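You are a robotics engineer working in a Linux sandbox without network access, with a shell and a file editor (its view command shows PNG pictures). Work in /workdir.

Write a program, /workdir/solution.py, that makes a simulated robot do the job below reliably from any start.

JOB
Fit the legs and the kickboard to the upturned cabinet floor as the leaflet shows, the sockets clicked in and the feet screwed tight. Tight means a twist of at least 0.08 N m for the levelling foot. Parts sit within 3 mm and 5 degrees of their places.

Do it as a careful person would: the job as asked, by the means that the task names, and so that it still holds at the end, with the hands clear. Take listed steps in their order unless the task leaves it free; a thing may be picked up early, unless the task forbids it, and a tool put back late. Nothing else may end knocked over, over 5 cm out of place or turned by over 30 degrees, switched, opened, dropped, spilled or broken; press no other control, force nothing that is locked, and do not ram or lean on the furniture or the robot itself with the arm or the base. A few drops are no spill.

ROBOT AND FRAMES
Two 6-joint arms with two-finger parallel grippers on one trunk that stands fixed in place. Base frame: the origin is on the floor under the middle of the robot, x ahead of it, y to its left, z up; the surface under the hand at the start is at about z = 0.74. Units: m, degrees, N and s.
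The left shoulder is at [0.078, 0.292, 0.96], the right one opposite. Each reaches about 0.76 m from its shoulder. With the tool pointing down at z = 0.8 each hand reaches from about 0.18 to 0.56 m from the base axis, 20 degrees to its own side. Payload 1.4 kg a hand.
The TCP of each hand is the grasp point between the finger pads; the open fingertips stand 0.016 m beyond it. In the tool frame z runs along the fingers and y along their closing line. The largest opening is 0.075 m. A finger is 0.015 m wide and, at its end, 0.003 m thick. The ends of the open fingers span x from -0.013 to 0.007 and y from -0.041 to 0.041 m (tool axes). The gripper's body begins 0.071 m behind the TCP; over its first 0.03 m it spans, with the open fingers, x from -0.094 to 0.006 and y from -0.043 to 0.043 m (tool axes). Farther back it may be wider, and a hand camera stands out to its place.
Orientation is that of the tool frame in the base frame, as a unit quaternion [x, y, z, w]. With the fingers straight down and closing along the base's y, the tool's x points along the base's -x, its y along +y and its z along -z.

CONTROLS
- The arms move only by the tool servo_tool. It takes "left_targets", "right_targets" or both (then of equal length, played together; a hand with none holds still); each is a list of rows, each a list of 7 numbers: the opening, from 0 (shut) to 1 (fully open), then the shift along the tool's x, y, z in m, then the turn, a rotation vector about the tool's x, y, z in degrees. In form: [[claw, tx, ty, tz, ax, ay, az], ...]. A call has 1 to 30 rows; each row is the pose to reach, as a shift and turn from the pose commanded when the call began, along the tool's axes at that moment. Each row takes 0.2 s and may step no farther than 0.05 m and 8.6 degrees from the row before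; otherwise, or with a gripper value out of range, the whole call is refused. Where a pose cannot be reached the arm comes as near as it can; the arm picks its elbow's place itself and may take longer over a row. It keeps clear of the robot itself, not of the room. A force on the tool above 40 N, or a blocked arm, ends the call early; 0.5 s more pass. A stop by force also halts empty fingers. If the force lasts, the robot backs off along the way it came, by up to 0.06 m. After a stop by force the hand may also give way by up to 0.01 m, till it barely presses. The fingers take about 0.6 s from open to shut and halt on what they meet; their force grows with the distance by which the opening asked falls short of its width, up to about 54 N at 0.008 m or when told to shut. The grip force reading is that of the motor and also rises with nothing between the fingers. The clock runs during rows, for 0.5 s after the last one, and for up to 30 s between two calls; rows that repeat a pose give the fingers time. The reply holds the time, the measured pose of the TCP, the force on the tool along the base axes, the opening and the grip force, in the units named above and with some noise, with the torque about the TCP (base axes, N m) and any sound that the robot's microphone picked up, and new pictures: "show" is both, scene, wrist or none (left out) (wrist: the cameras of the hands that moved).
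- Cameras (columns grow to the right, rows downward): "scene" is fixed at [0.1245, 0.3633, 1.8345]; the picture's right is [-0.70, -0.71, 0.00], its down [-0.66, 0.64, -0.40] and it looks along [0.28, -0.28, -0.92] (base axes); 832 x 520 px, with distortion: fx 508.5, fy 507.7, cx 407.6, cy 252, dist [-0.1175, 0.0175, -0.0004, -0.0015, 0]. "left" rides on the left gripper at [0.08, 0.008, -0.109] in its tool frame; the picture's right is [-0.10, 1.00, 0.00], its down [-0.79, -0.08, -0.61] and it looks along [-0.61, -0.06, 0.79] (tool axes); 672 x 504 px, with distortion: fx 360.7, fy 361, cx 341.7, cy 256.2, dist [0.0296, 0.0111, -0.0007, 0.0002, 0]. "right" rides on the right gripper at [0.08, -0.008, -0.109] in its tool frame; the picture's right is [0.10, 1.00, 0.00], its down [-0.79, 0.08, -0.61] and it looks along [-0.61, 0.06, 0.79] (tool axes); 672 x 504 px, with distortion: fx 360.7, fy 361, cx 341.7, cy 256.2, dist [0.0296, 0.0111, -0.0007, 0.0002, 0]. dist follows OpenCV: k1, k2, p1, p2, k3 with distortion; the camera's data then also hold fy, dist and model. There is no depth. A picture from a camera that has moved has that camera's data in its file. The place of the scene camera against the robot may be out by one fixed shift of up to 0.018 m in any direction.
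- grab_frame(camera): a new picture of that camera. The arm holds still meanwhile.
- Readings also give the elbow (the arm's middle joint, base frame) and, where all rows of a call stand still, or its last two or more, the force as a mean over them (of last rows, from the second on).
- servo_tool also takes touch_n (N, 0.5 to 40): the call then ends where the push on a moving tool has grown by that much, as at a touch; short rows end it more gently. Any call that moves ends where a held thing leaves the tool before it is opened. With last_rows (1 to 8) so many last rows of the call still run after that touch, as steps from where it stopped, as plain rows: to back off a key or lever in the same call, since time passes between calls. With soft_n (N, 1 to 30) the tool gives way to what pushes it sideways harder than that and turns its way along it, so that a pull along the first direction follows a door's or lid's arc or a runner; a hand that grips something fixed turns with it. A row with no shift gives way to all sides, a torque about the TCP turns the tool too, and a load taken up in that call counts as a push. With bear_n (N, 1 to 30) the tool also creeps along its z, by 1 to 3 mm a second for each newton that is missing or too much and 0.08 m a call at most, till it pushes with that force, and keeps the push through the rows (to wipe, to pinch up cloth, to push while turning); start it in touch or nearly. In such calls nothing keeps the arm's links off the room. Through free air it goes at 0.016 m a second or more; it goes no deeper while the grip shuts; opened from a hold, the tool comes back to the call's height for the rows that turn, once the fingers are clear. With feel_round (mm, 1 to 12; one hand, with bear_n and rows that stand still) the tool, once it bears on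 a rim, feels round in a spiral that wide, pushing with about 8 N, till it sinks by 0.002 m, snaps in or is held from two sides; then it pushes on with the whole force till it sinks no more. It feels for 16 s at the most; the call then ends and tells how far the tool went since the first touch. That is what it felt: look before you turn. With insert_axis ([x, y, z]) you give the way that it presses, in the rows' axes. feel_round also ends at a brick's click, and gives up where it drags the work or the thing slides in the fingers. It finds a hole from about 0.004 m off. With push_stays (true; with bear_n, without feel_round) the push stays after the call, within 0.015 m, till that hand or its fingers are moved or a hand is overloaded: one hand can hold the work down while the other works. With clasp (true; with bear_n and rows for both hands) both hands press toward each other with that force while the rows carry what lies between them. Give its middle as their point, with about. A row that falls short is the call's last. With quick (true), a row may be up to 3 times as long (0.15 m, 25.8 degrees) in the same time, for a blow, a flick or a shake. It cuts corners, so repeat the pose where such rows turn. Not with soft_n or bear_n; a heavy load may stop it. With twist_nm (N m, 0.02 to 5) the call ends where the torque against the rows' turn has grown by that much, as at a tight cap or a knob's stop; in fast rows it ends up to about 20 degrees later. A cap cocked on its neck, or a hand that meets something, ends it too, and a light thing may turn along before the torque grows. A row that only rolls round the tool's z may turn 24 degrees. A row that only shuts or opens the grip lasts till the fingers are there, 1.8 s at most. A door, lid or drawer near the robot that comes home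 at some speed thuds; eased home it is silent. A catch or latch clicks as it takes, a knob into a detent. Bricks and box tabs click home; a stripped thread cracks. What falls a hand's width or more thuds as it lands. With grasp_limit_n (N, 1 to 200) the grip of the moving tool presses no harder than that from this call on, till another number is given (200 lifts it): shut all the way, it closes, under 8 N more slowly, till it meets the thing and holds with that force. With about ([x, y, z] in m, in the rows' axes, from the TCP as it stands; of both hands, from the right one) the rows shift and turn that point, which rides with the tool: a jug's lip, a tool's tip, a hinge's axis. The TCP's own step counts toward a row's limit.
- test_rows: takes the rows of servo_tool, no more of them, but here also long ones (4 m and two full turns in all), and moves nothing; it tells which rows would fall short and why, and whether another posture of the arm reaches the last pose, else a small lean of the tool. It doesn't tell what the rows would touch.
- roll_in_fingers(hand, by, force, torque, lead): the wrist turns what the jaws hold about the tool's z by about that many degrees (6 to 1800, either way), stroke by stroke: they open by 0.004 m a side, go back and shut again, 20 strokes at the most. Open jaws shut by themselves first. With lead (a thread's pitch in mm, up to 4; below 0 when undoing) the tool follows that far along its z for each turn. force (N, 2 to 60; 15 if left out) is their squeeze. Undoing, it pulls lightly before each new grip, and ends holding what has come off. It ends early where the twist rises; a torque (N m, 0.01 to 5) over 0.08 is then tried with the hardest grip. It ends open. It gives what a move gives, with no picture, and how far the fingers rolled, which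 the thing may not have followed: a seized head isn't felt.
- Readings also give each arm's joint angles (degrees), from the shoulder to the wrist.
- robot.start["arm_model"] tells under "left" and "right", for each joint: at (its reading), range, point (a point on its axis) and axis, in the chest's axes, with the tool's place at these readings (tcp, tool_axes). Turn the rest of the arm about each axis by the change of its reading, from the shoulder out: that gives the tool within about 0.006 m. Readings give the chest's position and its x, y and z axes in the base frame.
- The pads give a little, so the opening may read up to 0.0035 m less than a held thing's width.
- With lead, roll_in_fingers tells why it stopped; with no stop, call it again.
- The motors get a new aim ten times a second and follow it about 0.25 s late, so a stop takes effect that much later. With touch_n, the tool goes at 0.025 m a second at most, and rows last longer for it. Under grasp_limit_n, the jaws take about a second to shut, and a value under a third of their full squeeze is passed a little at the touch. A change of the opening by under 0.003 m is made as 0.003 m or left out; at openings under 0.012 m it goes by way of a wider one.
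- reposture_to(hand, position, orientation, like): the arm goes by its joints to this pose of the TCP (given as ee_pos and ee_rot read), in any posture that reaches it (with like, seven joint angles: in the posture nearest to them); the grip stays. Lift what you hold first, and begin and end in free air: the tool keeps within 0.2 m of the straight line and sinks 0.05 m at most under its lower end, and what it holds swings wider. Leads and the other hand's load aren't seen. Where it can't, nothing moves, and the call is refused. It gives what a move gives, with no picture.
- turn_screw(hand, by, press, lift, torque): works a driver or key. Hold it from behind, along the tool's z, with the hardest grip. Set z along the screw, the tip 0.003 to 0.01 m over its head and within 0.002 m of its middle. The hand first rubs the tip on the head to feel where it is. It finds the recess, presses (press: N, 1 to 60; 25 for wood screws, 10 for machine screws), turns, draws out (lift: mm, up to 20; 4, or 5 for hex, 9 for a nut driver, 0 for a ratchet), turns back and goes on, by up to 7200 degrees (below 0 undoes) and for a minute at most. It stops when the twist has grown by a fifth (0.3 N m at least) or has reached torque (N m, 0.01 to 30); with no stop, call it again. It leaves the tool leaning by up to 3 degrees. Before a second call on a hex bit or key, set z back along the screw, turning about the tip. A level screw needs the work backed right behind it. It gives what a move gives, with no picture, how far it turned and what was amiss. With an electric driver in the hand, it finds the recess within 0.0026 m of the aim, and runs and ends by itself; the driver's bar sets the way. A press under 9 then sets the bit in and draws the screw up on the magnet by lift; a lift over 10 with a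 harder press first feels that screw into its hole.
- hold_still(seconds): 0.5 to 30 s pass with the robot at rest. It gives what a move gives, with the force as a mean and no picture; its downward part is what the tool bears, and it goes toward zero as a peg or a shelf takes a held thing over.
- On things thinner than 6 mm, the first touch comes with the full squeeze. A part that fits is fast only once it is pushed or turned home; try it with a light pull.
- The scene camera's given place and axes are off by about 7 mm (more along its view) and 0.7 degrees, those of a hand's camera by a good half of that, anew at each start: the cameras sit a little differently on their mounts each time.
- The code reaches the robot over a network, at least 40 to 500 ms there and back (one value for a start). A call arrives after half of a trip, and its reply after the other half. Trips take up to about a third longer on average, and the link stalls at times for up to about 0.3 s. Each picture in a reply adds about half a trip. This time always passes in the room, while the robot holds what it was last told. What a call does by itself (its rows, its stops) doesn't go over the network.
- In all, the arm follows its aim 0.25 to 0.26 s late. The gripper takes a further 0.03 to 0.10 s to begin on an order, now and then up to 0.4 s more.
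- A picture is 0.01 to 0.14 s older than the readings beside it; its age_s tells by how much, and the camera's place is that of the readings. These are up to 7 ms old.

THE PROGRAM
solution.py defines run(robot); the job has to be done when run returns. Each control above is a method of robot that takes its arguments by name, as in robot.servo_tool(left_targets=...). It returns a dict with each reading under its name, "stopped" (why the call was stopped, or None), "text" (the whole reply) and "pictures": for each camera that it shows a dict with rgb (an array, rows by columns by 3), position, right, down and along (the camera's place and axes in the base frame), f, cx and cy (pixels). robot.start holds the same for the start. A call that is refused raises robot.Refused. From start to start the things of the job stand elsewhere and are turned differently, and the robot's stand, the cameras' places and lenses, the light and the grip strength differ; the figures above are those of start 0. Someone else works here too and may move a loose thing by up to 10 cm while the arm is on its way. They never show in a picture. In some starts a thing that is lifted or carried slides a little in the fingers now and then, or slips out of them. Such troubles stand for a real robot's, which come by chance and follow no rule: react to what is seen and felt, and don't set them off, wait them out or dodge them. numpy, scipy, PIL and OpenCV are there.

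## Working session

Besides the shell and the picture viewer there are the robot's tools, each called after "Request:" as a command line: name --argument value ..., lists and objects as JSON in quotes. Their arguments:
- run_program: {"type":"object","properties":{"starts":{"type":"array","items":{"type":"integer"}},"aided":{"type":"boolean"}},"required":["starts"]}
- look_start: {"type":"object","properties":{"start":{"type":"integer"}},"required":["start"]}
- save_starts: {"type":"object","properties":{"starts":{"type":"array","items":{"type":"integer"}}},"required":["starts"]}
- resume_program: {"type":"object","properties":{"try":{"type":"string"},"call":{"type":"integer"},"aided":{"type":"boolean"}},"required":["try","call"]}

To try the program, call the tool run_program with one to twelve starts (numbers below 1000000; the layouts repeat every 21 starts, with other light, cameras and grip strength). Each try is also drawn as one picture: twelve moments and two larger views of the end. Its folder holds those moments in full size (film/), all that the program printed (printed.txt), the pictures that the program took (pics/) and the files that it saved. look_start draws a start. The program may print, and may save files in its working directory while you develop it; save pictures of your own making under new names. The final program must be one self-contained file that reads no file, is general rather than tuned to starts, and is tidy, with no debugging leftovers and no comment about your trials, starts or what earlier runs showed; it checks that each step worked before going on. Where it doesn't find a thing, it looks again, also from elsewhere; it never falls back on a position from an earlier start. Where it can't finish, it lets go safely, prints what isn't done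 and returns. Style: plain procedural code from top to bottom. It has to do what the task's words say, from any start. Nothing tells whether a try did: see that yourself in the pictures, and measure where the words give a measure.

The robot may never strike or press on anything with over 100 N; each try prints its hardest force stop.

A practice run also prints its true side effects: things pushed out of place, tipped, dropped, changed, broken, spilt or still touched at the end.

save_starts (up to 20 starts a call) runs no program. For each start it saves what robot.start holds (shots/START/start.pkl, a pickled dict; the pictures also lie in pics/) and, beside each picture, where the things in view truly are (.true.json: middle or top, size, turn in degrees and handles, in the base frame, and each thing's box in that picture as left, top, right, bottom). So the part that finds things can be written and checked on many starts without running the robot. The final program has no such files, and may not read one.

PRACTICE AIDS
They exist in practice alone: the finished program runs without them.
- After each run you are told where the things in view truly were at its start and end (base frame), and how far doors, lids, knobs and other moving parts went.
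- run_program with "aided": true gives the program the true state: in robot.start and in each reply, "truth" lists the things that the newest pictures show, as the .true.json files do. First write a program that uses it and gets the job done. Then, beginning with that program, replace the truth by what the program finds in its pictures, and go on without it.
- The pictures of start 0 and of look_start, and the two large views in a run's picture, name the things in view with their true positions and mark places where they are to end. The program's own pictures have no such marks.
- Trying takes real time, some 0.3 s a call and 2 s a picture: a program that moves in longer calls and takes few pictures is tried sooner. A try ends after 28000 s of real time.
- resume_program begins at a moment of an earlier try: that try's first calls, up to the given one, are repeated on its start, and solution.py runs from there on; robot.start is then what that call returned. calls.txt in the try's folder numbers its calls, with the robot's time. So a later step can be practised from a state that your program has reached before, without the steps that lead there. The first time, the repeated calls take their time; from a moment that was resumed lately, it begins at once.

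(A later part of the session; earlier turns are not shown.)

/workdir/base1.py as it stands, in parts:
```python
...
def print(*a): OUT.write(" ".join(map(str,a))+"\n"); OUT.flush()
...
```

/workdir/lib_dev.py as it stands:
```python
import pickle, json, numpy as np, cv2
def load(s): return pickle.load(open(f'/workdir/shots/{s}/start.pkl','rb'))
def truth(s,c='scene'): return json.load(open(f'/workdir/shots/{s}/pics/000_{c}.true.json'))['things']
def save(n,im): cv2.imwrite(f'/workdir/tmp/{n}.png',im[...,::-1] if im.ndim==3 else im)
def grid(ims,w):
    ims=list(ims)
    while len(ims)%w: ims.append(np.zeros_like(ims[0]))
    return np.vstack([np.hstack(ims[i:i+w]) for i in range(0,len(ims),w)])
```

```bash
cd /workdir && cat src/p00_head.py src/p10_shapes.py src/p20_vision.py dev.py
```

```text
"""Fit sockets, legs, clips, feet and kickboard to the upturned cabinet floor.

The hand cameras measure everything against edge models of the parts. The floor's holes and
edges also calibrate the arms, whose readings are some millimetres and degrees off.
"""
import cv2
import numpy as np
from scipy import ndimage
from scipy.spatial import ConvexHull
from scipy.spatial.transform import Rotation

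MM = 0.001
DEG = np.pi / 180
TABLE = 0.74
HANDS = ("left", "right")
SIDE = {"left": 1.0, "right": -1.0}
UP = np.array([0.0, 0.0, 1.0])


# ---------------------------------------------------------------- frames

def rot_x(a):
    c, s = np.cos(a), np.sin(a)
    return np.array([[1, 0, 0], [0, c, -s], [0, s, c]])


def rot_y(a):
    c, s = np.cos(a), np.sin(a)
    return np.array([[c, 0, s], [0, 1, 0], [-s, 0, c]])


def rot_z(a):
    c, s = np.cos(a), np.sin(a)
    return np.array([[c, -s, 0], [s, c, 0], [0, 0, 1]])


def frame(turn=None, place=(0, 0, 0)):
    pose = np.eye(4)
    if turn is not None:
        pose[:3, :3] = turn
    pose[:3, 3] = place
    return pose


def inverse(pose):
    return frame(pose[:3, :3].T, -pose[:3, :3].T @ pose[:3, 3])


def apply(pose, points):
    return np.asarray(points) @ pose[:3, :3].T + pose[:3, 3]


def shifted(pose, by):
    return frame(pose[:3, :3], pose[:3, 3] + by)


def turn_of(vector):
    return cv2.Rodrigues(np.asarray(vector, float))[0]


def vector_of(turn):
    return Rotation.from_matrix(turn).as_rotvec()


def moved(pose, step):
    """The pose shifted and turned about its own origin, along the base axes."""
    return frame(turn_of(step[3:]) @ pose[:3, :3], pose[:3, 3] + step[:3])


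def step_between(old, new):
    return np.r_[new[:3, 3] - old[:3, 3], vector_of(new[:3, :3] @ old[:3, :3].T)]


def yaw_of(pose):
    return np.arctan2(pose[1, 0] - pose[0, 1], pose[0, 0] + pose[1, 1])


def tilt_of(pose):
    return np.arccos(np.clip(pose[2, 2], -1, 1))


def wrap(angle, period=2 * np.pi):
    return (angle + period / 2) % period - period / 2


def unit(vector):
    return vector / (np.linalg.norm(vector, axis=-1, keepdims=True) + 1e-12)


def spread(millimetres, degrees):
    """Standard deviations of a pose step."""
    return np.r_[np.ones(3) * millimetres * MM, np.ones(3) * degrees * DEG]


# ---------------------------------------------------------------- shapes (in mm, z up from the base)

TOP, BLACK, GREY, WHITE, GREEN, WOOD, VOID, HOLE, HAND, RIM = range(10)


def solid(points, material, traced=True, sparse=1.0):
    """A convex piece with its faces and edges."""
    points = np.asarray(points, float) * MM
    hull = ConvexHull(points)
    edges, between = [], []
    for face, (corners, neighbours) in enumerate(zip(hull.simplices, hull.neighbors)):
        for k, other in enumerate(neighbours):
            if face < other and hull.equations[face, :3] @ hull.equations[other, :3] < 1 - 1e-9:
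                edges.append(points[np.delete(corners, k)])
                between.append((face, other))
    middle = points.mean(0)
    return {"points": points[hull.vertices], "faces": hull.equations, "edges": np.array(edges),
            "between": np.array(between), "planes": np.unique(hull.equations.round(8), axis=0),
            "middle": middle, "radius": np.linalg.norm(points - middle, axis=1).max(),
            "material": material, "traced": traced, "sparse": sparse}


def circle(radius, sides=32, x=0.0, y=0.0):
    angles = np.arange(sides) * 2 * np.pi / sides
    return np.c_[x + radius * np.cos(angles), y + radius * np.sin(angles)]


def rounded(half, radius, steps):
    """A square with rounded corners; with two steps they are cut off."""
    angles = np.linspace(0, np.pi / 2, steps)
    corner = half - radius + radius * np.c_[np.cos(angles), np.sin(angles)]
    return np.vstack([corner * (sx, sy) for sx in (-1, 1) for sy in (-1, 1)])


def layers(*pairs):
    return np.vstack([np.c_[shape, np.full(len(shape), z)] for shape, z in pairs])


def prism(shape, low, high):
    return layers((shape, low), (shape, high))


def box(xs, ys, zs):
    return [(x, y, z) for x in xs for y in ys for z in zs]


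def socket_shape(peg=4.3, low=10.0, plate=6.0, corner=6.0, boss=22.0, bevel=0.7, tip=1.0):
    pieces = [solid(layers((rounded(29 - bevel, corner - bevel, 5), low),
                           (rounded(29, corner, 5), low + bevel),
                           (rounded(29, corner, 5), low + plate - bevel),
                           (rounded(29 - bevel, corner - bevel, 5), low + plate)), BLACK),
              solid(layers((circle(boss), low + plate - 1), (circle(boss), 38 - bevel),
                           (circle(boss - bevel), 38)), BLACK)]
    for x, y in PEGS:
        pieces.append(solid(layers((circle(peg - tip, 12, x, y), 0), (circle(peg, 12, x, y), 1.5),
                                   (circle(peg, 12, x, y), low + 1)), BLACK))
    return pieces


def leg_shape(half=12.5, cut=3.0, spigot=20.0, bore=11.5, bevel=0.7, tip=0.5):
    return [solid(layers((rounded(half - tip, cut, 2), 0), (rounded(half, cut, 2), tip),
                         (rounded(half, cut, 2), spigot + 1)), BLACK),
            solid(layers((circle(16), spigot), (circle(16), 95 - bevel), (circle(16 - bevel), 95)),
                  BLACK),
            solid(prism(circle(bore), 95, 95.05), VOID)]


def foot_shape(stem=9.7, neck=30.0, collar=17.0, knob=48.0, rim=26.5, bevel=1.5, tip=2.0):
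    return [solid(layers((circle(stem - tip, 24), 0), (circle(stem, 24), tip),
                         (circle(stem, 24), neck + 1)), BLACK),
            solid(prism(circle(collar), neck, knob + 1), BLACK),
            solid(layers((circle(rim - bevel), knob), (circle(rim), knob + bevel),
                         (circle(rim), 64 - bevel), (circle(rim - bevel), 64)), BLACK)]


def clip_shape(inner=16.5, outer=20.0, gap=42.0, neck=4.5, head=10.0, back=36.0, end=39.0):
    angles = (np.linspace(gap, 360 - gap, 15) - 90) * DEG
    ways = np.c_[np.cos(angles), np.sin(angles)]
    pieces = [solid(prism(np.vstack([ways[i:i + 2] * inner, ways[i:i + 2] * outer]), 0, 16), GREY)
              for i in range(14)]
    return pieces + [solid(box((-neck, neck), (inner + 1, back + 1), (0, 16)), GREY),
                     solid(box((-head, head), (back, end), (0, 16)), GREY)]


def floor_shape():
    return [solid(box((-170, 170), (-120, 120), (-0.05, 0)), WHITE, sparse=2.0),
            solid(box((-169.9, 169.9), (-119.9, 119.9), (-16, -0.05)), RIM, traced=False),
            solid(prism(np.array([(-11.5, 72), (11.5, 72), (0, 89.5)]), 0, 0.05), HOLE)]


def board_shape(inner=5.5, outer=14.5, low=12.0, high=44.0, thick=8.0, proud=17.0):
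    pieces = [solid(box((-170, 170), (-thick, thick), (0, 115)), GREEN, sparse=2.0)]
    for x in (-115, 115):
        for side in (-1, 1):
            pieces.append(solid(box((x + side * inner, x + side * outer), (-proud, -thick),
                                    (low, high)), BLACK))
    return pieces


def finger_shape(side, near=6.0, end=16.0, far0=-4.0, far1=-18.0, far2=-42.0, knee=0.0,
                 thick0=1.5, thick1=4.5, thick2=14.0, mid=-28.0, thick3=22.0, lean=1.0):
    def section(z, far, inner, outer):
        return [(x, side * y, z) for x in (near, far) for y in (inner, outer)]
    levels = [section(end, far0, 0, thick0), section(knee, far1, 0, thick1),
              section(mid, far2, lean, thick2), section(-58, -70, 2, thick3),
              section(-72, -94, 2, thick3 + 1)]
    return [solid(a + b, HAND, traced=i < 2) for i, (a, b) in enumerate(zip(levels, levels[1:]))]


PEGS = [(x, y) for x in (-20, 20) for y in (-20, 20)]
SHAPES = {
    "socket": socket_shape(), "leg": leg_shape(), "foot": foot_shape(), "clip": clip_shape(),
    "floor": floor_shape(), "board": board_shape(),
    "holes": [solid(prism(circle(4.7, 16, x, y), 0, 0.05), HOLE, sparse=0.7) for x, y in PEGS],
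    "finger+": finger_shape(1), "finger-": finger_shape(-1),
    "palm": [solid(box((-94, 7), (-60, 60), (-100, -62)), HAND, traced=False)],
}


def hand_things(tool, opening):
    return [{"kind": "finger+", "pose": tool @ frame(place=(0, opening / 2, 0))},
            {"kind": "finger-", "pose": tool @ frame(place=(0, -opening / 2, 0))},
            {"kind": "palm", "pose": tool}]


# ---------------------------------------------------------------- edge fitting

# Nominal colours, as parts of the floor's white; a pair of them gives the channel of an edge.
COLOURS = np.array([[0.78, 0.67, 0.48], [0.18, 0.18, 0.19], [0.5, 0.52, 0.55], [1.0, 1.0, 1.0],
                    [0.52, 0.64, 0.54], [0.85, 0.62, 0.42], [0.03, 0.03, 0.03], [0.3, 0.26, 0.2],
                    [0.2, 0.2, 0.2], [0.6, 0.5, 0.35]])


def edge_channels():
    """Per pair (inside, outside) the mix of colours that rises outward, or zeros."""
    table = np.zeros((len(COLOURS), len(COLOURS), 3))
    for a, b in ((BLACK, TOP), (BLACK, WHITE), (BLACK, GREEN), (BLACK, WOOD), (BLACK, GREY),
                 (BLACK, RIM), (GREY, WHITE), (GREEN, WHITE), (VOID, BLACK), (HOLE, WHITE),
                 (HOLE, WOOD), (TOP, WHITE), (RIM, WHITE), (WOOD, WHITE), (HAND, WHITE),
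                 (HAND, TOP), (HAND, GREEN), (HAND, WOOD), (HAND, RIM)):
        table[a, b] = unit(COLOURS[b] - COLOURS[a])
    for a in (GREY, GREEN):
        for b in (TOP, WOOD, RIM):
            table[a, b] = (1.6, 0.0, -1.5) if a == GREY else (2.0, -1.7, 0.0)
    table[GREY, GREEN] = (-1.0, 2.0, -1.0)
    return table - table.transpose(1, 0, 2)


CHANNELS = edge_channels()


def make_view(picture, pose, white):
    return {"rgb": picture["rgb"].astype(np.float32) / np.float32(white), "pose": pose,
            "f": np.array([picture["f"], picture.get("fy", picture["f"])]),
            "centre": np.array([picture["cx"], picture["cy"]]),
            "dist": np.array(picture.get("dist", np.zeros(5)), float), "own": []}


def to_pixels(view, xy):
    k1, k2, p1, p2, k3 = view["dist"]
    x, y = xy[..., 0], xy[..., 1]
    r = np.minimum(x * x + y * y, 2.0)
    gain = 1 + r * (k1 + r * (k2 + r * k3))
    bent = np.stack([x * gain + 2 * p1 * x * y + p2 * (r + 2 * x * x),
                     y * gain + 2 * p2 * x * y + p1 * (r + 2 * y * y)], -1)
    return bent * view["f"] + view["centre"]


def project(view, points):
    local = apply(inverse(view["pose"]), points)
    return to_pixels(view, local[..., :2] / np.maximum(local[..., 2:], 1e-3))


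def to_rays(view, pixels):
    lens = np.array([[view["f"][0], 0, view["centre"][0]], [0, view["f"][1], view["centre"][1]],
                     [0, 0, 1]])
    xy = cv2.undistortPoints(np.array(pixels, float).reshape(-1, 1, 2), lens, view["dist"])[:, 0]
    return np.c_[xy, np.ones(len(xy))] @ view["pose"][:3, :3].T


def on_level(view, pixels, height):
    rays = to_rays(view, pixels)
    eye = view["pose"][:3, 3]
    return eye + rays * (height - eye[2]) / np.minimum(rays[:, 2:], -1e-3)


def inside_picture(view, pixels, margin):
    rows, columns = view["rgb"].shape[:2]
    return ((pixels > margin) & (pixels < np.array([columns, rows]) - 1 - margin)).all(-1)


def cast(view, things, xy):
    """Material, depth and index of the thing that each ray meets first."""
    rays = np.c_[xy, np.ones(len(xy))]
    depth = np.full(len(rays), np.inf)
    material = np.full(len(rays), TOP)
    owner = np.full(len(rays), -1)
    ways = unit(rays)
    for index, thing in enumerate(things):
        pose = inverse(view["pose"]) @ thing["pose"]
        for piece in SHAPES[thing["kind"]]:
            middle = apply(pose, piece["middle"])
            along = ways @ middle
            near = np.nonzero((middle @ middle - along ** 2 < piece["radius"] ** 2)
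                              & (along > -piece["radius"]))[0]
            if not len(near):
                continue
            normals = piece["planes"][:, :3] @ pose[:3, :3].T
            slope = rays[near] @ normals.T
            slope[np.abs(slope) < 1e-12] = 1e-12
            reach = (normals @ pose[:3, 3] - piece["planes"][:, 3]) / slope
            enter = np.where(slope < 0, reach, -np.inf).max(1)
            leave = np.where(slope > 0, reach, np.inf).min(1)
            hit = (enter < leave) & (enter > 0) & (enter < depth[near])
            depth[near[hit]], material[near[hit]] = enter[hit], piece["material"]
            owner[near[hit]] = index
    return material, depth, owner


def outline(view, things, spacing):
    """Points on the outlines of the things' pieces (camera frame), and outward normals."""
    points, normals = [np.zeros((0, 3))], [np.zeros((0, 2))]
    for thing in things:
        pose = inverse(view["pose"]) @ thing["pose"]
        eye = inverse(pose)[:3, 3]
        for piece in SHAPES[thing["kind"]]:
            if not piece["traced"]:
                continue
            facing = piece["faces"][:, :3] @ eye + piece["faces"][:, 3] > 0
            rim = facing[piece["between"][:, 0]] != facing[piece["between"][:, 1]]
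            ends = apply(pose, piece["edges"][rim])
            ends = ends[ends[:, :, 2].max(1) > 0.03]
            if not len(ends):
                continue
            length = np.linalg.norm(ends[:, 1] - ends[:, 0], axis=1)
            total = np.r_[0, np.cumsum(length)]
            middle = apply(pose, piece["middle"])
            gap = spacing * np.linalg.norm(middle) / view["f"][0] * piece["sparse"]
            marks = np.arange(gap / 2, total[-1], gap)
            which = np.searchsorted(total, marks) - 1
            way = ends[which, 1] - ends[which, 0]
            spot = ends[which, 0] + way * ((marks - total[which]) / length[which])[:, None]
            plane = np.cross(spot, way)
            plane *= -np.sign(plane @ middle)[:, None]
            ahead = spot[:, 2] > 0.03
            points.append(spot[ahead])
            normals.append(unit(plane[ahead, :2]))
    return np.vstack(points), np.vstack(normals)


def visible_edges(view, things, others, reach, spacing=3.0):
    """Outline points that show a colour step: base frame place, normal and channel of each."""
    points, normals = outline(view, things, spacing)
    xy = points[:, :2] / points[:, 2:]
    keep = (np.abs(xy) < 1.3).all(1) & inside_picture(view, to_pixels(view, xy), reach + 3)
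    points, normals, xy = points[keep], normals[keep], xy[keep]
    scene = things + others + view["own"]
    offsets = np.array([-1.0, 1.5, 3.0, -3.0 - reach, 3.0 + reach]) / view["f"][0]
    probes = (xy[None] + offsets[:, None, None] * normals[None]).reshape(-1, 2)
    material, depth, owner = (a.reshape(5, -1) for a in cast(view, scene, probes))
    channel = CHANNELS[material[0], material[1]]
    keep = (owner[0] >= 0) & (owner[0] < len(things)) & channel.any(1)
    keep &= (material[1] == material[2]) & (depth[0] > points[:, 2] - 0.02)
    keep &= (depth[1] > points[:, 2] - 0.004) | (owner[1] == owner[0])
    keep &= ~((material == HAND) & (material[0] != HAND)).any(0)
    return apply(view["pose"], points[keep]), normals[keep], channel[keep]


def find_steps(view, points, normals, channel, reach):
    """How far along its normal each edge lies in the picture (pixels), and its strength."""
    ticks = np.arange(-reach - 3, reach + 3.01, 0.5)
    across = normals[:, ::-1] * (1, -1)
    line = project(view, points)[:, None] + ticks[None, :, None] * normals[:, None]
    profile = 0
    for side in (-1.0, 0.0, 1.0):
        spots = (line + side * across[:, None]).astype(np.float32)
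        profile = profile + cv2.remap(view["rgb"], spots[..., 0], spots[..., 1], cv2.INTER_LINEAR,
                                      borderMode=cv2.BORDER_REPLICATE) / 3
    slope = ndimage.gaussian_filter1d((profile * channel[:, None]).sum(2), 1.6, order=1) * 2
    peak = (slope[:, 6:-6] >= slope[:, 5:-7]) & (slope[:, 6:-6] > slope[:, 7:-5])
    score = slope[:, 6:-6] * peak * np.exp(-0.5 * (ticks[6:-6] / reach) ** 2)
    best = score.argmax(1) + 6
    rows = np.arange(len(best))
    before, at, after = slope[rows, best - 1], slope[rows, best], slope[rows, best + 1]
    fine = np.clip((after - before) / np.maximum(2 * (2 * at - before - after), 1e-9), -1, 1)
    return ticks[best] + 0.5 * fine, np.where(score.max(1) > 0, at, 0.0)


def edge_rows(view, points, normals, origin):
    """Pixels along each normal per shift and turn of the points about the origin."""
    local = apply(inverse(view["pose"]), points)
    xy = local[:, :2] / local[:, 2:]
    pull = np.c_[normals, -(normals * xy).sum(1)] * view["f"][0] / local[:, 2:]
    pull = pull @ view["pose"][:3, :3].T
    return np.c_[pull, np.cross(points - origin, pull)]


def fit_edges(views, things, others, slack, reaches=(10, 5, 3, 2), centre=None, spacing=3.0):
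    """Move the things as one until their outlines lie on the pictures' edges.

    slack gives the deviations allowed from centre (left out: the first thing's pose). The result
    holds the first thing's pose, the information on it, and the share of edges that agree.
    """
    pose = things[0]["pose"]
    centre = pose if centre is None else centre
    prior = np.diag(1 / np.asarray(slack) ** 2)
    result = {"pose": pose, "info": np.zeros((6, 6)), "share": 0.0, "count": 0}
    for reach in reaches:
        change = pose @ inverse(things[0]["pose"])
        placed = [{"kind": t["kind"], "pose": change @ t["pose"]} for t in things]
        terms = []
        for view in views:
            points, normals, channel = visible_edges(view, placed, others, reach, spacing)
            if len(points):
                miss, strength = find_steps(view, points, normals, channel, reach)
                terms.append(np.c_[edge_rows(view, points, normals, pose[:3, 3]), miss,
                                   np.clip(strength / 0.012 - 0.3, 0, 1)])
        if sum(map(len, terms)) < 8:
            return dict(result, share=0.0, count=0)
        terms = np.vstack(terms)
        rows, miss, clear = terms[:, :6], terms[:, 6], terms[:, 7]
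        back, step = step_between(pose, centre), np.zeros(6)
        for width in np.geomspace(reach, max(0.12 * reach, 0.35), 6):
            weight = clear / (1 + ((miss - rows @ step) / width) ** 2) ** 2
            info = (rows.T * weight) @ rows / max(0.7, 0.15 * reach) ** 2
            pull = rows.T @ (weight * miss) / max(0.7, 0.15 * reach) ** 2
            step = np.linalg.solve(info + prior, pull + prior @ back)
        pose = moved(pose, step)
        agree = (np.abs(miss - rows @ step) < 0.9) & (clear > 0.3)
        result = {"pose": pose, "info": info, "share": agree.mean(), "count": int(agree.sum())}
    return result


import glob as _g, pickle, json, sys
from lib_dev import *
for _f in sorted(_g.glob('/workdir/src/p*.py')): exec(compile(open(_f).read(),_f,'exec'))
np.set_printoptions(suppress=True,linewidth=200,precision=2)
def rep_cam(p):
    U,_,V=np.linalg.svd(np.array([p['right'],p['down'],p['along']]).T); return frame(U@V,p['position'])
def rep_tool(r,h): return frame(Rotation.from_quat(r[h+'_ee_rot']).as_matrix(),r[h+'_ee_pos'])
def draw(view,things,others=(),scale=3,crop=True,size=None,gamma=.7):
    pts,n,c=visible_edges(view,list(things),list(others),2,1.5); U=project(view,pts)
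    im=(255*np.clip(view['rgb']*.85,0,1)**gamma).astype(np.uint8)
    if crop:
        m=project(view,apply(things[0]['pose'],np.vstack([p['points'] for p in SHAPES[things[0]['kind']]]))); lo,hi=m.min(0),m.max(0); c=(lo+hi)/2; half=min(max(hi-lo)/2+12,330); scale=(size or 380)/2/half; o=c-half; sz=(size or 380,)*2
    else: o=np.zeros(2); sz=(int(im.shape[1]*scale),int(im.shape[0]*scale))
    im=cv2.warpAffine(im,np.array([[scale,0,-o[0]*scale],[0,scale,-o[1]*scale]]),sz,flags=cv2.INTER_CUBIC)
    for u in (U-o)*scale: cv2.circle(im,(int(u[0]*16),int(u[1]*16)),10,(255,0,0),-1,cv2.LINE_AA,4)
    return im
```

```bash
cd /workdir && sed -n '/^def jac/,$p' base1.py; cat lib_dev.py; cat sh1.py
```

```text
def jac(h,q):
    T,P,A=chain(h,q); return np.vstack([np.cross(A,T[:3,3]-P).T,A.T])
def ik(h,T):
    sg=1 if h=='left' else -1
    R=T[:3,:3]; W=T[:3,3]-0.1663*R[:,2]-0.044*R[:,0]-[0.06,0.3*sg,0.9599]
    az=np.arctan2(W[1],W[0]); Rl=rz(-az)@R; z=Rl[:,2]
    ph=np.arctan2(-z[2],z[0]); 
    if ph<-np.pi/2: ph+=2*np.pi
    yw=np.arcsin(np.clip(z[1],-1,1))
    M=(ry(ph)@rz(yw)).T@Rl@ry(-np.pi/2); ro=np.arctan2(M[2,1],M[1,1])
    x=np.hypot(W[0],W[1])-0.02-0.074*np.cos(ph); y=W[2]+0.074*np.sin(ph)
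    l1,l2=0.264,np.hypot(0.245,0.06); c=(x*x+y*y-l1*l1-l2*l2)/(2*l1*l2)
    if abs(c)>1: return None
    e=np.arccos(c); sh=np.arctan2(x,y)-np.arctan2(l2*np.sin(e),l1+l2*np.cos(e))
    el=e+np.arctan2(0.06,0.245)
    return np.degrees([-sg*az,sh,el,ph-sh-el+np.pi/2,np.pi/2+sg*yw,-sg*ro])
import pickle, time
DOWN=np.diag([-1.,1,-1])
S={}; LOG=[]; CMD={}
def TT(R,p): T=np.eye(4);T[:3,:3]=R;T[:3,3]=p;return T
def meas(h,r=None):
    r=r or S['r']; return TT(Rot.from_quat(r[h+'_ee_rot']).as_matrix(),r[h+'_ee_pos'])
def ori(yaw=0,pitch=0,roll=0): return rz(np.radians(yaw))@ry(-np.radians(pitch))@rx(np.radians(roll))@DOWN
OUT=open("out.txt","w")
def print(*a): OUT.write(" ".join(map(str,a))+"\n"); OUT.flush()
def brief(h,r):
    ex={k:v for k,v in r.items() if not any(k.endswith(e) for e in ('_ee_pos','_ee_rot','_wrist_force','_mean force','_wrist_torque','_opening','_grasp_force','_joint angles','_elbow',' z of')) and k not in ('text','clock','truth','pictures','chest position','chest axes') and v is not None}
    M=meas(h,r); C=CMD[h]
    print(len(LOG)-1,r['clock'],h[0],r[h+'_ee_pos'],'err',np.round((M-C)[:3,3]*1e3,1),np.round(Rot.from_matrix(M[:3,:3]@C[:3,:3].T).as_rotvec(degrees=True),1),'F',r.get(h+'_mean force',r[h+'_wrist_force']),'T',r[h+'_wrist_torque'],'o',r[h+'_opening'],r[h+'_grasp_force'],ex or '')
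def call(name,h,cmd=None,**k):
    r=getattr(S['robot'],name)(**k)
    if 'clock' in r: S['r']=r
    if cmd is not None: CMD[h]=cmd
    LOG.append((name,k,r,dict(CMD)))
    if 'clock' in r: brief(h,r)
    return r
def rows_for(h,Ts,claw):
    I=np.linalg.inv(CMD[h]); out=[]
    for T in Ts:
        D=I@T; out.append([float(claw),*map(float,D[:3,3]),*map(float,Rot.from_matrix(D[:3,:3]).as_rotvec(degrees=True))])
    return out
def line(A,B,step=0.03,ang=6.5):
    d=B[:3,3]-A[:3,3]; a=Rot.from_matrix(A[:3,:3].T@B[:3,:3]).as_rotvec()
    n=int(max(1,np.ceil(np.linalg.norm(d)/step),np.ceil(np.degrees(np.linalg.norm(a))/ang)))
    return [TT(A[:3,:3]@Rot.from_rotvec(a*(i+1)/n).as_matrix(),A[:3,3]+d*(i+1)/n) for i in range(n)]
def jline(h,A,B):
    a,b=ik(h,A),ik(h,B); n=1
    while True:
        Ts=[fk(h,a+(b-a)*(i+1)/n) for i in range(n)]
        if all(len(line(x,y,0.04,7.5))==1 for x,y in zip([A]+Ts,Ts)): return Ts
        n+=1
def play(h,Ts,claw=1,**k):
    while len(Ts)>30:
        call('servo_tool',h,Ts[19],**{h+'_targets':rows_for(h,Ts[:20],claw)}); Ts=Ts[20:]
    return call('servo_tool',h,Ts[-1],**{h+'_targets':rows_for(h,Ts,claw)},**k)
def go(h,T,claw=1,settle=2,step=0.03,joint=False,**k):
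    return play(h,(jline(h,CMD[h],T) if joint else line(CMD[h],T,step))+[T]*settle,claw,**k)
def ok(h,T,m=4):
    q=ik(h,T); return q is not None and (q>LO+m).all() and (q<HI-m).all() and q[2]>30
def look(h,pt,yaw,pitch,dist,up=0.0,roll=0):
    R=ori(yaw,pitch,roll)
    cam=np.array([0.08,0.008*(1 if h=='left' else -1),-0.109]); al=np.array([-0.61,-0.06*(1 if h=='left' else -1),0.79]); dn=np.array([-0.79,0,-0.61])
    d=al-up*dn; d/=np.linalg.norm(d)
    return TT(R,np.array(pt)-R@(cam+d*dist))
def run(robot):
    S['robot']=robot; S['r']=robot.start
    for h in ('left','right'): CMD[h]=meas(h)
    LOG.append(('start',{},robot.start,dict(CMD)))
    try: main(robot)
    finally: pickle.dump(LOG,open('log.pkl','wb'))
import pickle, json, numpy as np, cv2
def load(s): return pickle.load(open(f'/workdir/shots/{s}/start.pkl','rb'))
def truth(s,c='scene'): return json.load(open(f'/workdir/shots/{s}/pics/000_{c}.true.json'))['things']
def save(n,im): cv2.imwrite(f'/workdir/tmp/{n}.png',im[...,::-1] if im.ndim==3 else im)
def grid(ims,w):
    ims=list(ims)
    while len(ims)%w: ims.append(np.zeros_like(ims[0]))
    return np.vstack([np.hstack(ims[i:i+w]) for i in range(0,len(ims),w)])
from dev import *
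import dev, inspect
import kin
CAL={'left':([1.09,0.21,0.13,-0.35,2.48,-1.47],[-1.04,.69,-1.7,-.07,-.51,.93]),'right':([-0.2,-0.39,1.11,-0.7,-0.21,-0.27],[2.97,-1.93,2.29,.01,.21,1.21])}
L=pickle.load(open('runs/008_start15/log.pkl','rb'))
def view_of(i,L=L,cal=True):
    r=L[i][2]; h,p=list(r['pictures'].items())[0]; M=rep_tool(r,h); T=M
    if cal: o,m=CAL[h]; T=kin.fk(h,kin.ik(h,M)+o)@frame(turn_of(np.array(m[3:])*DEG),np.array(m[:3])*MM)
    v=make_view(p,T@inverse(M)@rep_cam(p),(190,185,180)); v['own']=hand_things(T,r[h+'_opening']); return v
def tthings(s):
    out=[]
    for t in truth(s):
        k={'cabinet leg':'leg','leg socket':'socket','levelling foot':'foot','plinth clip':'clip','cabinet floor':'floor','green kickboard':'board'}[t['name']]
        T=frame(rot_z(t['yaw']*DEG),[*t['centre'][:2],t['foot_top_z'][0]])
        if k=='floor': T[2,3]=.756
        if k=='board': T=T@frame(place=(0,.0045,0))
        if k=='clip': T=T@frame(place=(0,-.0115,0))
        out.append({'kind':k,'pose':T,'tilt':t['tilt']})
    return out
def nearest(th,kind,xy): return min([t for t in th if t['kind']==kind],key=lambda t:np.linalg.norm(t['pose'][:2,3]-xy))
def shapefit(kind,fn,obs,names,iters=4,slack=np.r_[.02,.02,.02,.5*DEG,.5*DEG,.3]):
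    par={k:v.default for k,v in inspect.signature(fn).parameters.items() if k in names}
    for it in range(iters):
        SHAPES[kind]=fn(**par); A=[];b=[]
        for o in obs:
            v,t,oth=o[:3]; f=fit_edges([v],[t],oth,slack,(8,4,3,2) if it==0 else (3,2),centre=o[3] if len(o)>3 else None); t['pose']=f['pose']; t['f']=f
        n=len(par); H=np.eye(n)/1.5**2; g=np.zeros(n)
        for o in obs:
            v,t,oth=o[:3]; SHAPES[kind]=fn(**par)
            pts,nr,ch=visible_edges(v,[t],oth,3,1.5); miss,st=find_steps(v,pts,nr,ch,3); J=edge_rows(v,pts,nr,t['pose'][:3,3]); U=project(v,pts); cols=[]
            from scipy.spatial import cKDTree
            for k in par:
                SHAPES[kind]=fn(**{**par,k:par[k]+.3}); p2,n2,_=visible_edges(v,[t],oth,3,.5); U2=project(v,p2)
                d,j=cKDTree(np.c_[U2,n2*4]).query(np.c_[U,nr*4]); cols.append(np.where(d<2.5,((U2[j]-U)*n2[j]).sum(1),0)/.3)
            S=np.array(cols).T; w=np.clip(st/.012-.3,0,1)/(1+(miss/.6)**2)**2
            Hpp=(J.T*w)@J+np.diag(1/slack**2); Hps=(J.T*w)@S
            H+=(S.T*w)@S-Hps.T@np.linalg.solve(Hpp,Hps); g+=S.T@(w*miss)-Hps.T@np.linalg.solve(Hpp,J.T@(w*miss))
        d=np.linalg.solve(H,g)*1.0
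        for k,x in zip(par,d): par[k]=max(par[k]+x,.05) if par[k]>0 else par[k]+x
    SHAPES[kind]=fn(**par)
    print(kind,{k:'%.2f(%.2f)'%(v,s) for (k,v),s in zip(par.items(),np.sqrt(np.diag(np.linalg.inv(H))))},['%.2f'%o[1]['f']['share'] for o in obs])
    return [draw(o[0],[o[1]],o[2]) for o in obs]
if __name__=='__main__':
    th=tthings(15); ims=[]
    def ob(i,kind,xy,L=L,th=th,cal=True):
        t=nearest(th,kind,xy); v=view_of(i,L,cal); c=dict(t); oth=[x for x in th if x is not t]
        best=max((fit_edges([v],[dict(c,pose=shifted(c['pose'],[dx,dy,0]))],oth,np.r_[.02,.02,.01,.02,.02,.1],(14,8,4,2)) for dx,dy in ([(0,0)] if cal else [(a,b) for a in (-.01,0,.01) for b in (-.01,0,.01)])),key=lambda f:f['count'])
        c['pose']=best['pose']; return [v,c,oth,t['pose']]
    ims+=shapefit('socket',socket_shape,[ob(22,'socket',[.398,.263]),ob(23,'socket',[.398,.263]),ob(24,'socket',[.398,.263]),ob(25,'socket',[.31,.275])],['peg','low','plate','corner','boss','bevel','tip'],8)
    ims+=shapefit('leg',leg_shape,[ob(i,'leg',[.49,.21]) for i in (26,27,28)],['half','cut','spigot','bore','bevel','tip'],8)
    ims+=shapefit('foot',foot_shape,[ob(38,'foot',[.627,-.398]),ob(40,'foot',[.345,-.465]),ob(41,'foot',[.345,-.465])],['stem','neck','collar','knob','rim','bevel','tip'],8)
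    save('a',grid([i[::-1,::-1] for i in ims],5))
```

View /workdir/start0/pics/000_scene.png

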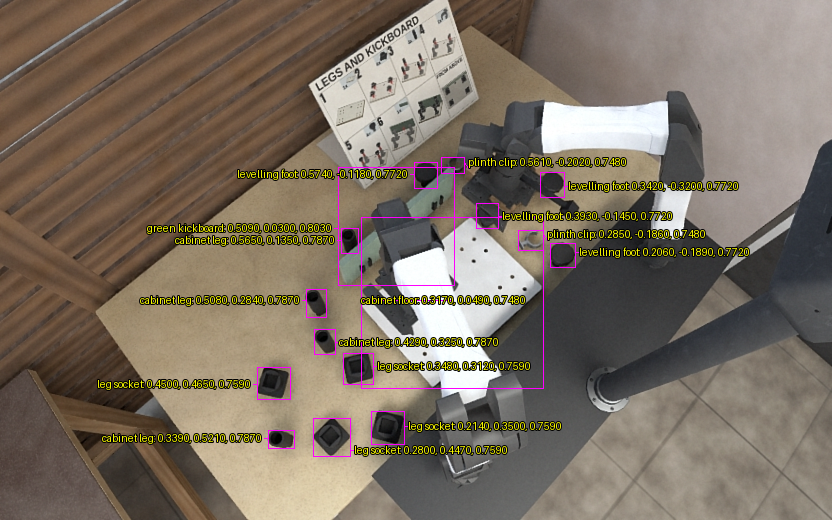

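```bash
cd /workdir && cat an1.py an4.py && python3 -c "
from lib_dev import *
import pprint
pprint.pprint(truth(0)[:3]); pprint.pprint(truth(0)[-3:])
s=load(0); print(s.keys()); print(s['text'][:3000])
print({k:(v if k!='rgb' else v.shape) for k,v in s['pictures']['left'].items()})
"; ls runs/008_start15 runs/008_start15/film; cat runs/008_start15/calls.txt | head -5
```

```text
from lib_dev import *
from kin import *
from scipy.optimize import least_squares
from scipy import ndimage as ndi
def Kof(p): return np.array([[p['f'],0,p['cx']],[0,p['fy'],p['cy']],[0,0,1]])
def camT(p):
    T=np.eye(4); R=np.array([p['right'],p['down'],p['along']]).T; U,_,V=np.linalg.svd(R); T[:3,:3]=U@V; T[:3,3]=p['position']; return T
def holes(rgb):
    g=rgb.astype(np.float32).mean(2)
    bg=cv2.morphologyEx(g,cv2.MORPH_CLOSE,cv2.getStructuringElement(cv2.MORPH_ELLIPSE,(31,31)))
    m=(g<0.6*bg)
    n,lab,st,ce=cv2.connectedComponentsWithStats(m.astype(np.uint8))
    out=[]
    for i in range(1,n):
        x,y,w,h,a=st[i]
        if a<12 or a>600 or x<5 or y<5 or x+w>667 or y+h>499: continue
        sl=(slice(y-4,y+h+4),slice(x-4,x+w+4)); mm=(lab[sl]==i).astype(np.uint8)
        ring=(cv2.dilate(mm,np.ones((9,9)))>0)&~(cv2.dilate(mm,np.ones((5,5)))>0)
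        gr=g[sl][ring]
        if gr.min()<0.8*np.median(gr): continue
        c=rgb[sl][ring].mean(0)
        ys,xs=np.nonzero(mm); C=np.cov(xs,ys)+np.eye(2)/12
        if a/(4*np.pi*np.sqrt(np.linalg.det(C)))<0.93: continue
        inner=cv2.erode(mm,np.ones((3,3)))>0
        if not inner.any(): continue
        hi=np.median(gr); lo=np.percentile(g[sl][inner],80)
        wgt=np.clip((hi*0.95-g[sl])/(hi*0.95-lo),0,1)*(cv2.dilate(mm,np.ones((5,5)))>0)
        yy,xx=np.mgrid[sl]; out.append([(wgt*xx).sum()/wgt.sum(),(wgt*yy).sum()/wgt.sum(),wgt.sum(),c[2]/c[0]])
    return np.array(out).reshape(-1,4)
def onplane(p,T,uv,z):
    x=cv2.undistortPoints(np.array(uv,float).reshape(-1,1,2),Kof(p),p['dist'])[:,0]
    d=np.c_[x,np.ones(len(x))]@T[:3,:3].T
    return T[:3,3]+d*((z-T[2,3])/d[:,2:])
def proj(p,T,X):
    Y=(np.array(X)-T[:3,3])@T[:3,:3]
    return cv2.projectPoints(Y,np.zeros(3),np.zeros(3),Kof(p),p['dist'])[0][:,0]
if __name__=='__main__':
  for s in (3,4,7,15,16,1):
    p=load(s)['pictures']['scene']; H=holes(p['rgb'][:504,:672]); f=[t for t in truth(s) if t['name']=='cabinet floor'][0]
    X=(onplane(p,camT(p),H[:,:2],0.756)-f['centre'])@rz(np.radians(f['yaw']))
    X=X[(abs(X[:,0])<.17)&(abs(X[:,1])<.12)]
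    print(s,np.round(X[np.lexsort(np.round(X[:,:2].T/.02))][:,:2]*1e3).astype(int).tolist())
from an2 import *
np.set_printoptions(suppress=True,linewidth=200,precision=2)
D=pickle.load(open('tmp/cal2.pkl','rb'))
def grav(h,q):
    T,P,A=chain(h,q)
    pts=[(P[1]+P[2])/2,(P[2]+P[3])/2,(P[3]+P[4])/2,P[4]+0.07*T[:3,2]]; ms=[1.47,.98,.47,1.0]; first=[1,2,3,5]
    return np.array([sum(m*np.cross(p-P[j],[0,0,-9.8])@A[j] for p,m,f in zip(pts,ms,first) if f>=j) for j in range(6)])
if __name__=='__main__':
 for s in (11,15,3):
  for h in ('left','right'):
    V=[d for d in D if d['s']==s and d['h']==h and d['rms']<.12 and len(d['j'])>=8]
    if len(V)<8: continue
    for d in V:
        d['M']=meas(h,d['r']); d['q']=ik(h,d['M']); d['X']=np.linalg.inv(d['M'])@camT(d['p']); d['g']=grav(h,d['q']); d['Tt']=d['T']@se3(np.zeros(6)); d['Tt'][:3,3]-=d['F'][:3,1]*.0015
        d['e']=ik(h,d['c'])-d['q']
    def res(x,mode):
        o=[]
        for d in V:
            dq=x[:6].copy()
            if 'g' in mode: dq+=x[12:18]*d['g']
            if 'b' in mode: dq+=x[18:24]*np.tanh(d['e']/.2)
            if 's' in mode: dq+=x[27:33]*np.sin(np.radians(d['q']))+x[33:39]*np.cos(np.radians(d['q']))
            T=fk(h,d['q']+dq)@se3(np.r_[x[6:9]/1e3,np.radians(x[9:12])])
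            G=se3(np.r_[x[24:26]/1e3,0,0,0,0])@se3(np.r_[d['F'][:3,3],0,0,np.radians(x[26])])@se3(np.r_[-d['F'][:3,3],0,0,0])
            E=lg(np.linalg.inv(G@d['Tt']@np.linalg.inv(d['X']))@T); o.append(np.r_[E[:3]*1e3,np.degrees(E[3:])*4])
        return np.r_[np.concatenate(o),x[:24]*.02,x[24:27]*2,x[27:]*.02]
    print(s,h,len(V),'raw',np.sqrt((res(np.zeros(39),'')[:6*len(V)].reshape(-1,6)**2).mean(0))/[1,1,1,4,4,4])
    for mode in ('','g','gb'):
        z=least_squares(res,np.zeros(39),args=(mode,),method='lm'); x=z.x
        print('  ',mode,np.sqrt((z.fun[:6*len(V)].reshape(-1,6)**2).mean(0))/[1,1,1,4,4,4],'off',x[:6],'mnt',x[6:12],*(('g',x[12:18]) if 'g' in mode else ()),*(('b',x[18:24]) if 'b' in mode else ()))
[{'box': [361, 217, 543, 388],
  'centre': [0.317, 0.049, 0.748],
  'foot_top_z': [0.74, 0.756],
  'name': 'cabinet floor',
  'size': [0.34, 0.24, 0.016],
  'tilt': 0,
  'yaw': -93.0},
 {'box': [306, 289, 326, 317],
  'centre': [0.508, 0.284, 0.787],
  'foot_top_z': [0.74, 0.835],
  'name': 'cabinet leg',
  'size': [0.032, 0.032, 0.095],
  'tilt': 0,
  'yaw': 170.0},
 {'box': [341, 228, 358, 253],
  'centre': [0.565, 0.135, 0.787],
  'foot_top_z': [0.74, 0.835],
  'name': 'cabinet leg',
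  'size': [0.032, 0.032, 0.095],
  'tilt': 0,
  'yaw': 162.0}]
[{'box': [550, 243, 575, 267],
  'centre': [0.206, -0.189, 0.772],
  'foot_top_z': [0.74, 0.804],
  'name': 'levelling foot',
  'size': [0.054, 0.054, 0.064],
  'tilt': 0,
  'yaw': 159.0},
 {'box': [257, 367, 290, 399],
  'centre': [0.45, 0.465, 0.759],
  'foot_top_z': [0.74, 0.778],
  'name': 'leg socket',
  'size': [0.058, 0.058, 0.038],
  'tilt': 0,
  'yaw': 35.0},
 {'box': [476, 203, 498, 228],
  'centre': [0.393, -0.145, 0.772],
  'foot_top_z': [0.74, 0.804],
  'name': 'levelling foot',
  'size': [0.054, 0.054, 0.064],
  'tilt': 0,
  'yaw': -37.0}]
dict_keys(['stopped', 'text', 'clock', 'left_ee_pos', 'left_ee_rot', 'left_wrist_force', 'left_wrist_torque', 'left_opening', 'left_grasp_force', 'left_joint angles', 'left_elbow', 'right_ee_pos', 'right_ee_rot', 'right_wrist_force', 'right_wrist_torque', 'right_opening', 'right_grasp_force', 'right_joint angles', 'right_elbow', 'chest position', 'chest axes', 'pictures', 'arm_model'])
clock: 0.0
left_ee_pos: [0.2819, 0.1777, 0.9972]
left_ee_rot: [0.003, 1.0, -0.01, 0.002]
left_wrist_force: [-1.1, -0.7, -0.2]
left_wrist_torque: [-0.03, -0.02, 0.01]
left_opening: 0.075
left_grasp_force: 0.0
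left_joint angles: [24.1, 3.9, 0.0, 96.6, 78.8, 89.0, 23.8]
left_elbow: [0.095, 0.284, 1.2231]
right_ee_pos: [0.3165, -0.1027, 0.9564]
right_ee_rot: [-0.008, 1.0, 0.003, 0.003]
right_wrist_force: [-0.2, -0.1, 0.6]
right_wrist_torque: [0.01, 0.0, 0.03]
right_opening: 0.075
right_grasp_force: 0.0
right_joint angles: [33.3, 19.0, 0.0, 87.6, 72.9, 89.8, 32.4]
right_elbow: [0.148, -0.2421, 1.2102]
chest position: [0.0, 0.0, 0.9599]
chest axes: [[1.0, -0.0004, 0.0], [0.0004, 1.0, 0.0], [0.0, 0.0, 1.0]]
{'position': array([0.2016, 0.1877, 1.1057]), 'right': array([ 0.1029,  0.9945, -0.0194]), 'down': array([ 0.7848, -0.0692,  0.6158]), 'along': array([ 0.611 , -0.0786, -0.7877]), 'f': 360.7, 'cx': 341.7, 'cy': 256.2, 'fy': 361.0, 'dist': array([ 0.0296,  0.0111, -0.0007,  0.0002,  0.    ]), 'model': 'radial', 'age_s': 0.032, 'rgb': (504, 672, 3)}
runs/008_start15:
calls.txt
film
film.png
log.pkl
out.txt
pics
printed.txt
solution.py

runs/008_start15/film:
00_0s.png
01_7s.png
02_22s.png
03_29s.png
04_36s.png
05_48s.png
06_53s.png
07_67s.png
08_76s.png
09_81s.png
10_88s.png
11_88s.png
1 2.4 s servo_tool
2 4.1 s servo_tool
3 7.1 s servo_tool
4 8.4 s servo_tool
5 8.6 s grab_frame
```

```bash
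cd /workdir && ls tmp runs/004_start0/pics runs/005_start0/pics | head -120; cat runs/005_start0/solution.py | sed -n '/^def main/,$p'
```

```text
runs/004_start0/pics:
000_left.json
000_left.png
000_right.json
000_right.png
000_scene.json
000_scene.png
002_right.json
002_right.png
003_right.json
003_right.png
005_right.json
005_right.png
006_right.json
006_right.png
007_right.json
007_right.png
009_right.json
009_right.png
010_scene.json
010_scene.png

runs/005_start0/pics:
000_left.json
000_left.png
000_right.json
000_right.png
000_scene.json
000_scene.png
002_right.json
002_right.png
003_right.json
003_right.png
004_right.json
004_right.png
006_right.json
006_right.png
007_right.json
007_right.png
008_right.json
008_right.png
009_right.json
009_right.png
010_right.json
010_right.png
013_right.json
013_right.png
015_right.json
015_right.png
016_right.json
016_right.png
018_right.json
018_right.png
021_right.json
021_right.png
022_right.json
022_right.png
023_left.json
023_left.png
025_left.json
025_left.png
026_left.json
026_left.png
029_left.json
029_left.png
030_left.json
030_left.png
031_left.json
031_left.png
034_left.json
034_left.png
035_left.json
035_left.png
037_left.json
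037_left.png

tmp:
a.png
b.png
cal.pkl
cal2.pkl
sc0.png
sc12.png
sc18.png
sc6.png
def main(robot):
    go('right',[0.4,-0.2,1.05],ori(0,25))
    for z,x in ((0.915,0.755),(0.805,0.697)):
        for y in (-0.07,-0.17,-0.27,-0.37):
            go('right',*look('right',[x,y,z],0,35 if z>0.9 else 25,0.2,0.2),show='wrist')
    go('right',[0.4,-0.2,1.0],ori(0,0))
    for yaw,pi in ((0,0),(50,0),(-50,0),(0,-25)):
        go('right',*look('right',[0.285,-0.186,0.75],yaw,pi,0.2,0.25),show='wrist')
    go('right',[0.3,-0.3,0.95],ori(0,0))
    for yaw,pi in ((0,0),(0,20)):
        go('right',*look('right',[0.342,-0.32,0.77],yaw,pi,0.22,0.35),show='wrist')
    for yaw,pi in ((0,-20),(0,0),(0,25)):
        go('left',*look('left',[0.348,0.312,0.76],yaw,pi,0.2,0.3),show='wrist')
    go('left',[0.33,0.3,0.95],ori(0,0))
    for yaw,pi in ((0,-25),(0,0),(0,25)):
        go('left',*look('left',[0.429,0.325,0.80],yaw,pi,0.22,0.3),show='wrist')
    go('left',[0.33,0.2,0.95],ori(0,0))
    for yaw,pi in ((0,0),(0,25),(-40,10)):
        go('left',*look('left',[0.505,0.14,0.79],yaw,pi,0.2,0.2),show='wrist')
```

```bash
cd /workdir && python3 -c "
from lib_dev import *
r=lambda n: cv2.imread(f'runs/005_start0/pics/{n}.png')[...,::-1]
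save('a',grid([r(n)[::-1,::-1] for n in ['003_right','004_right','008_right','009_right']],2))
save('b',grid([r(n)[::-1,::-1] for n in ['013_right','015_right','016_right','018_right','034_left','035_left']],3))
"
```

```text
(no output)
```

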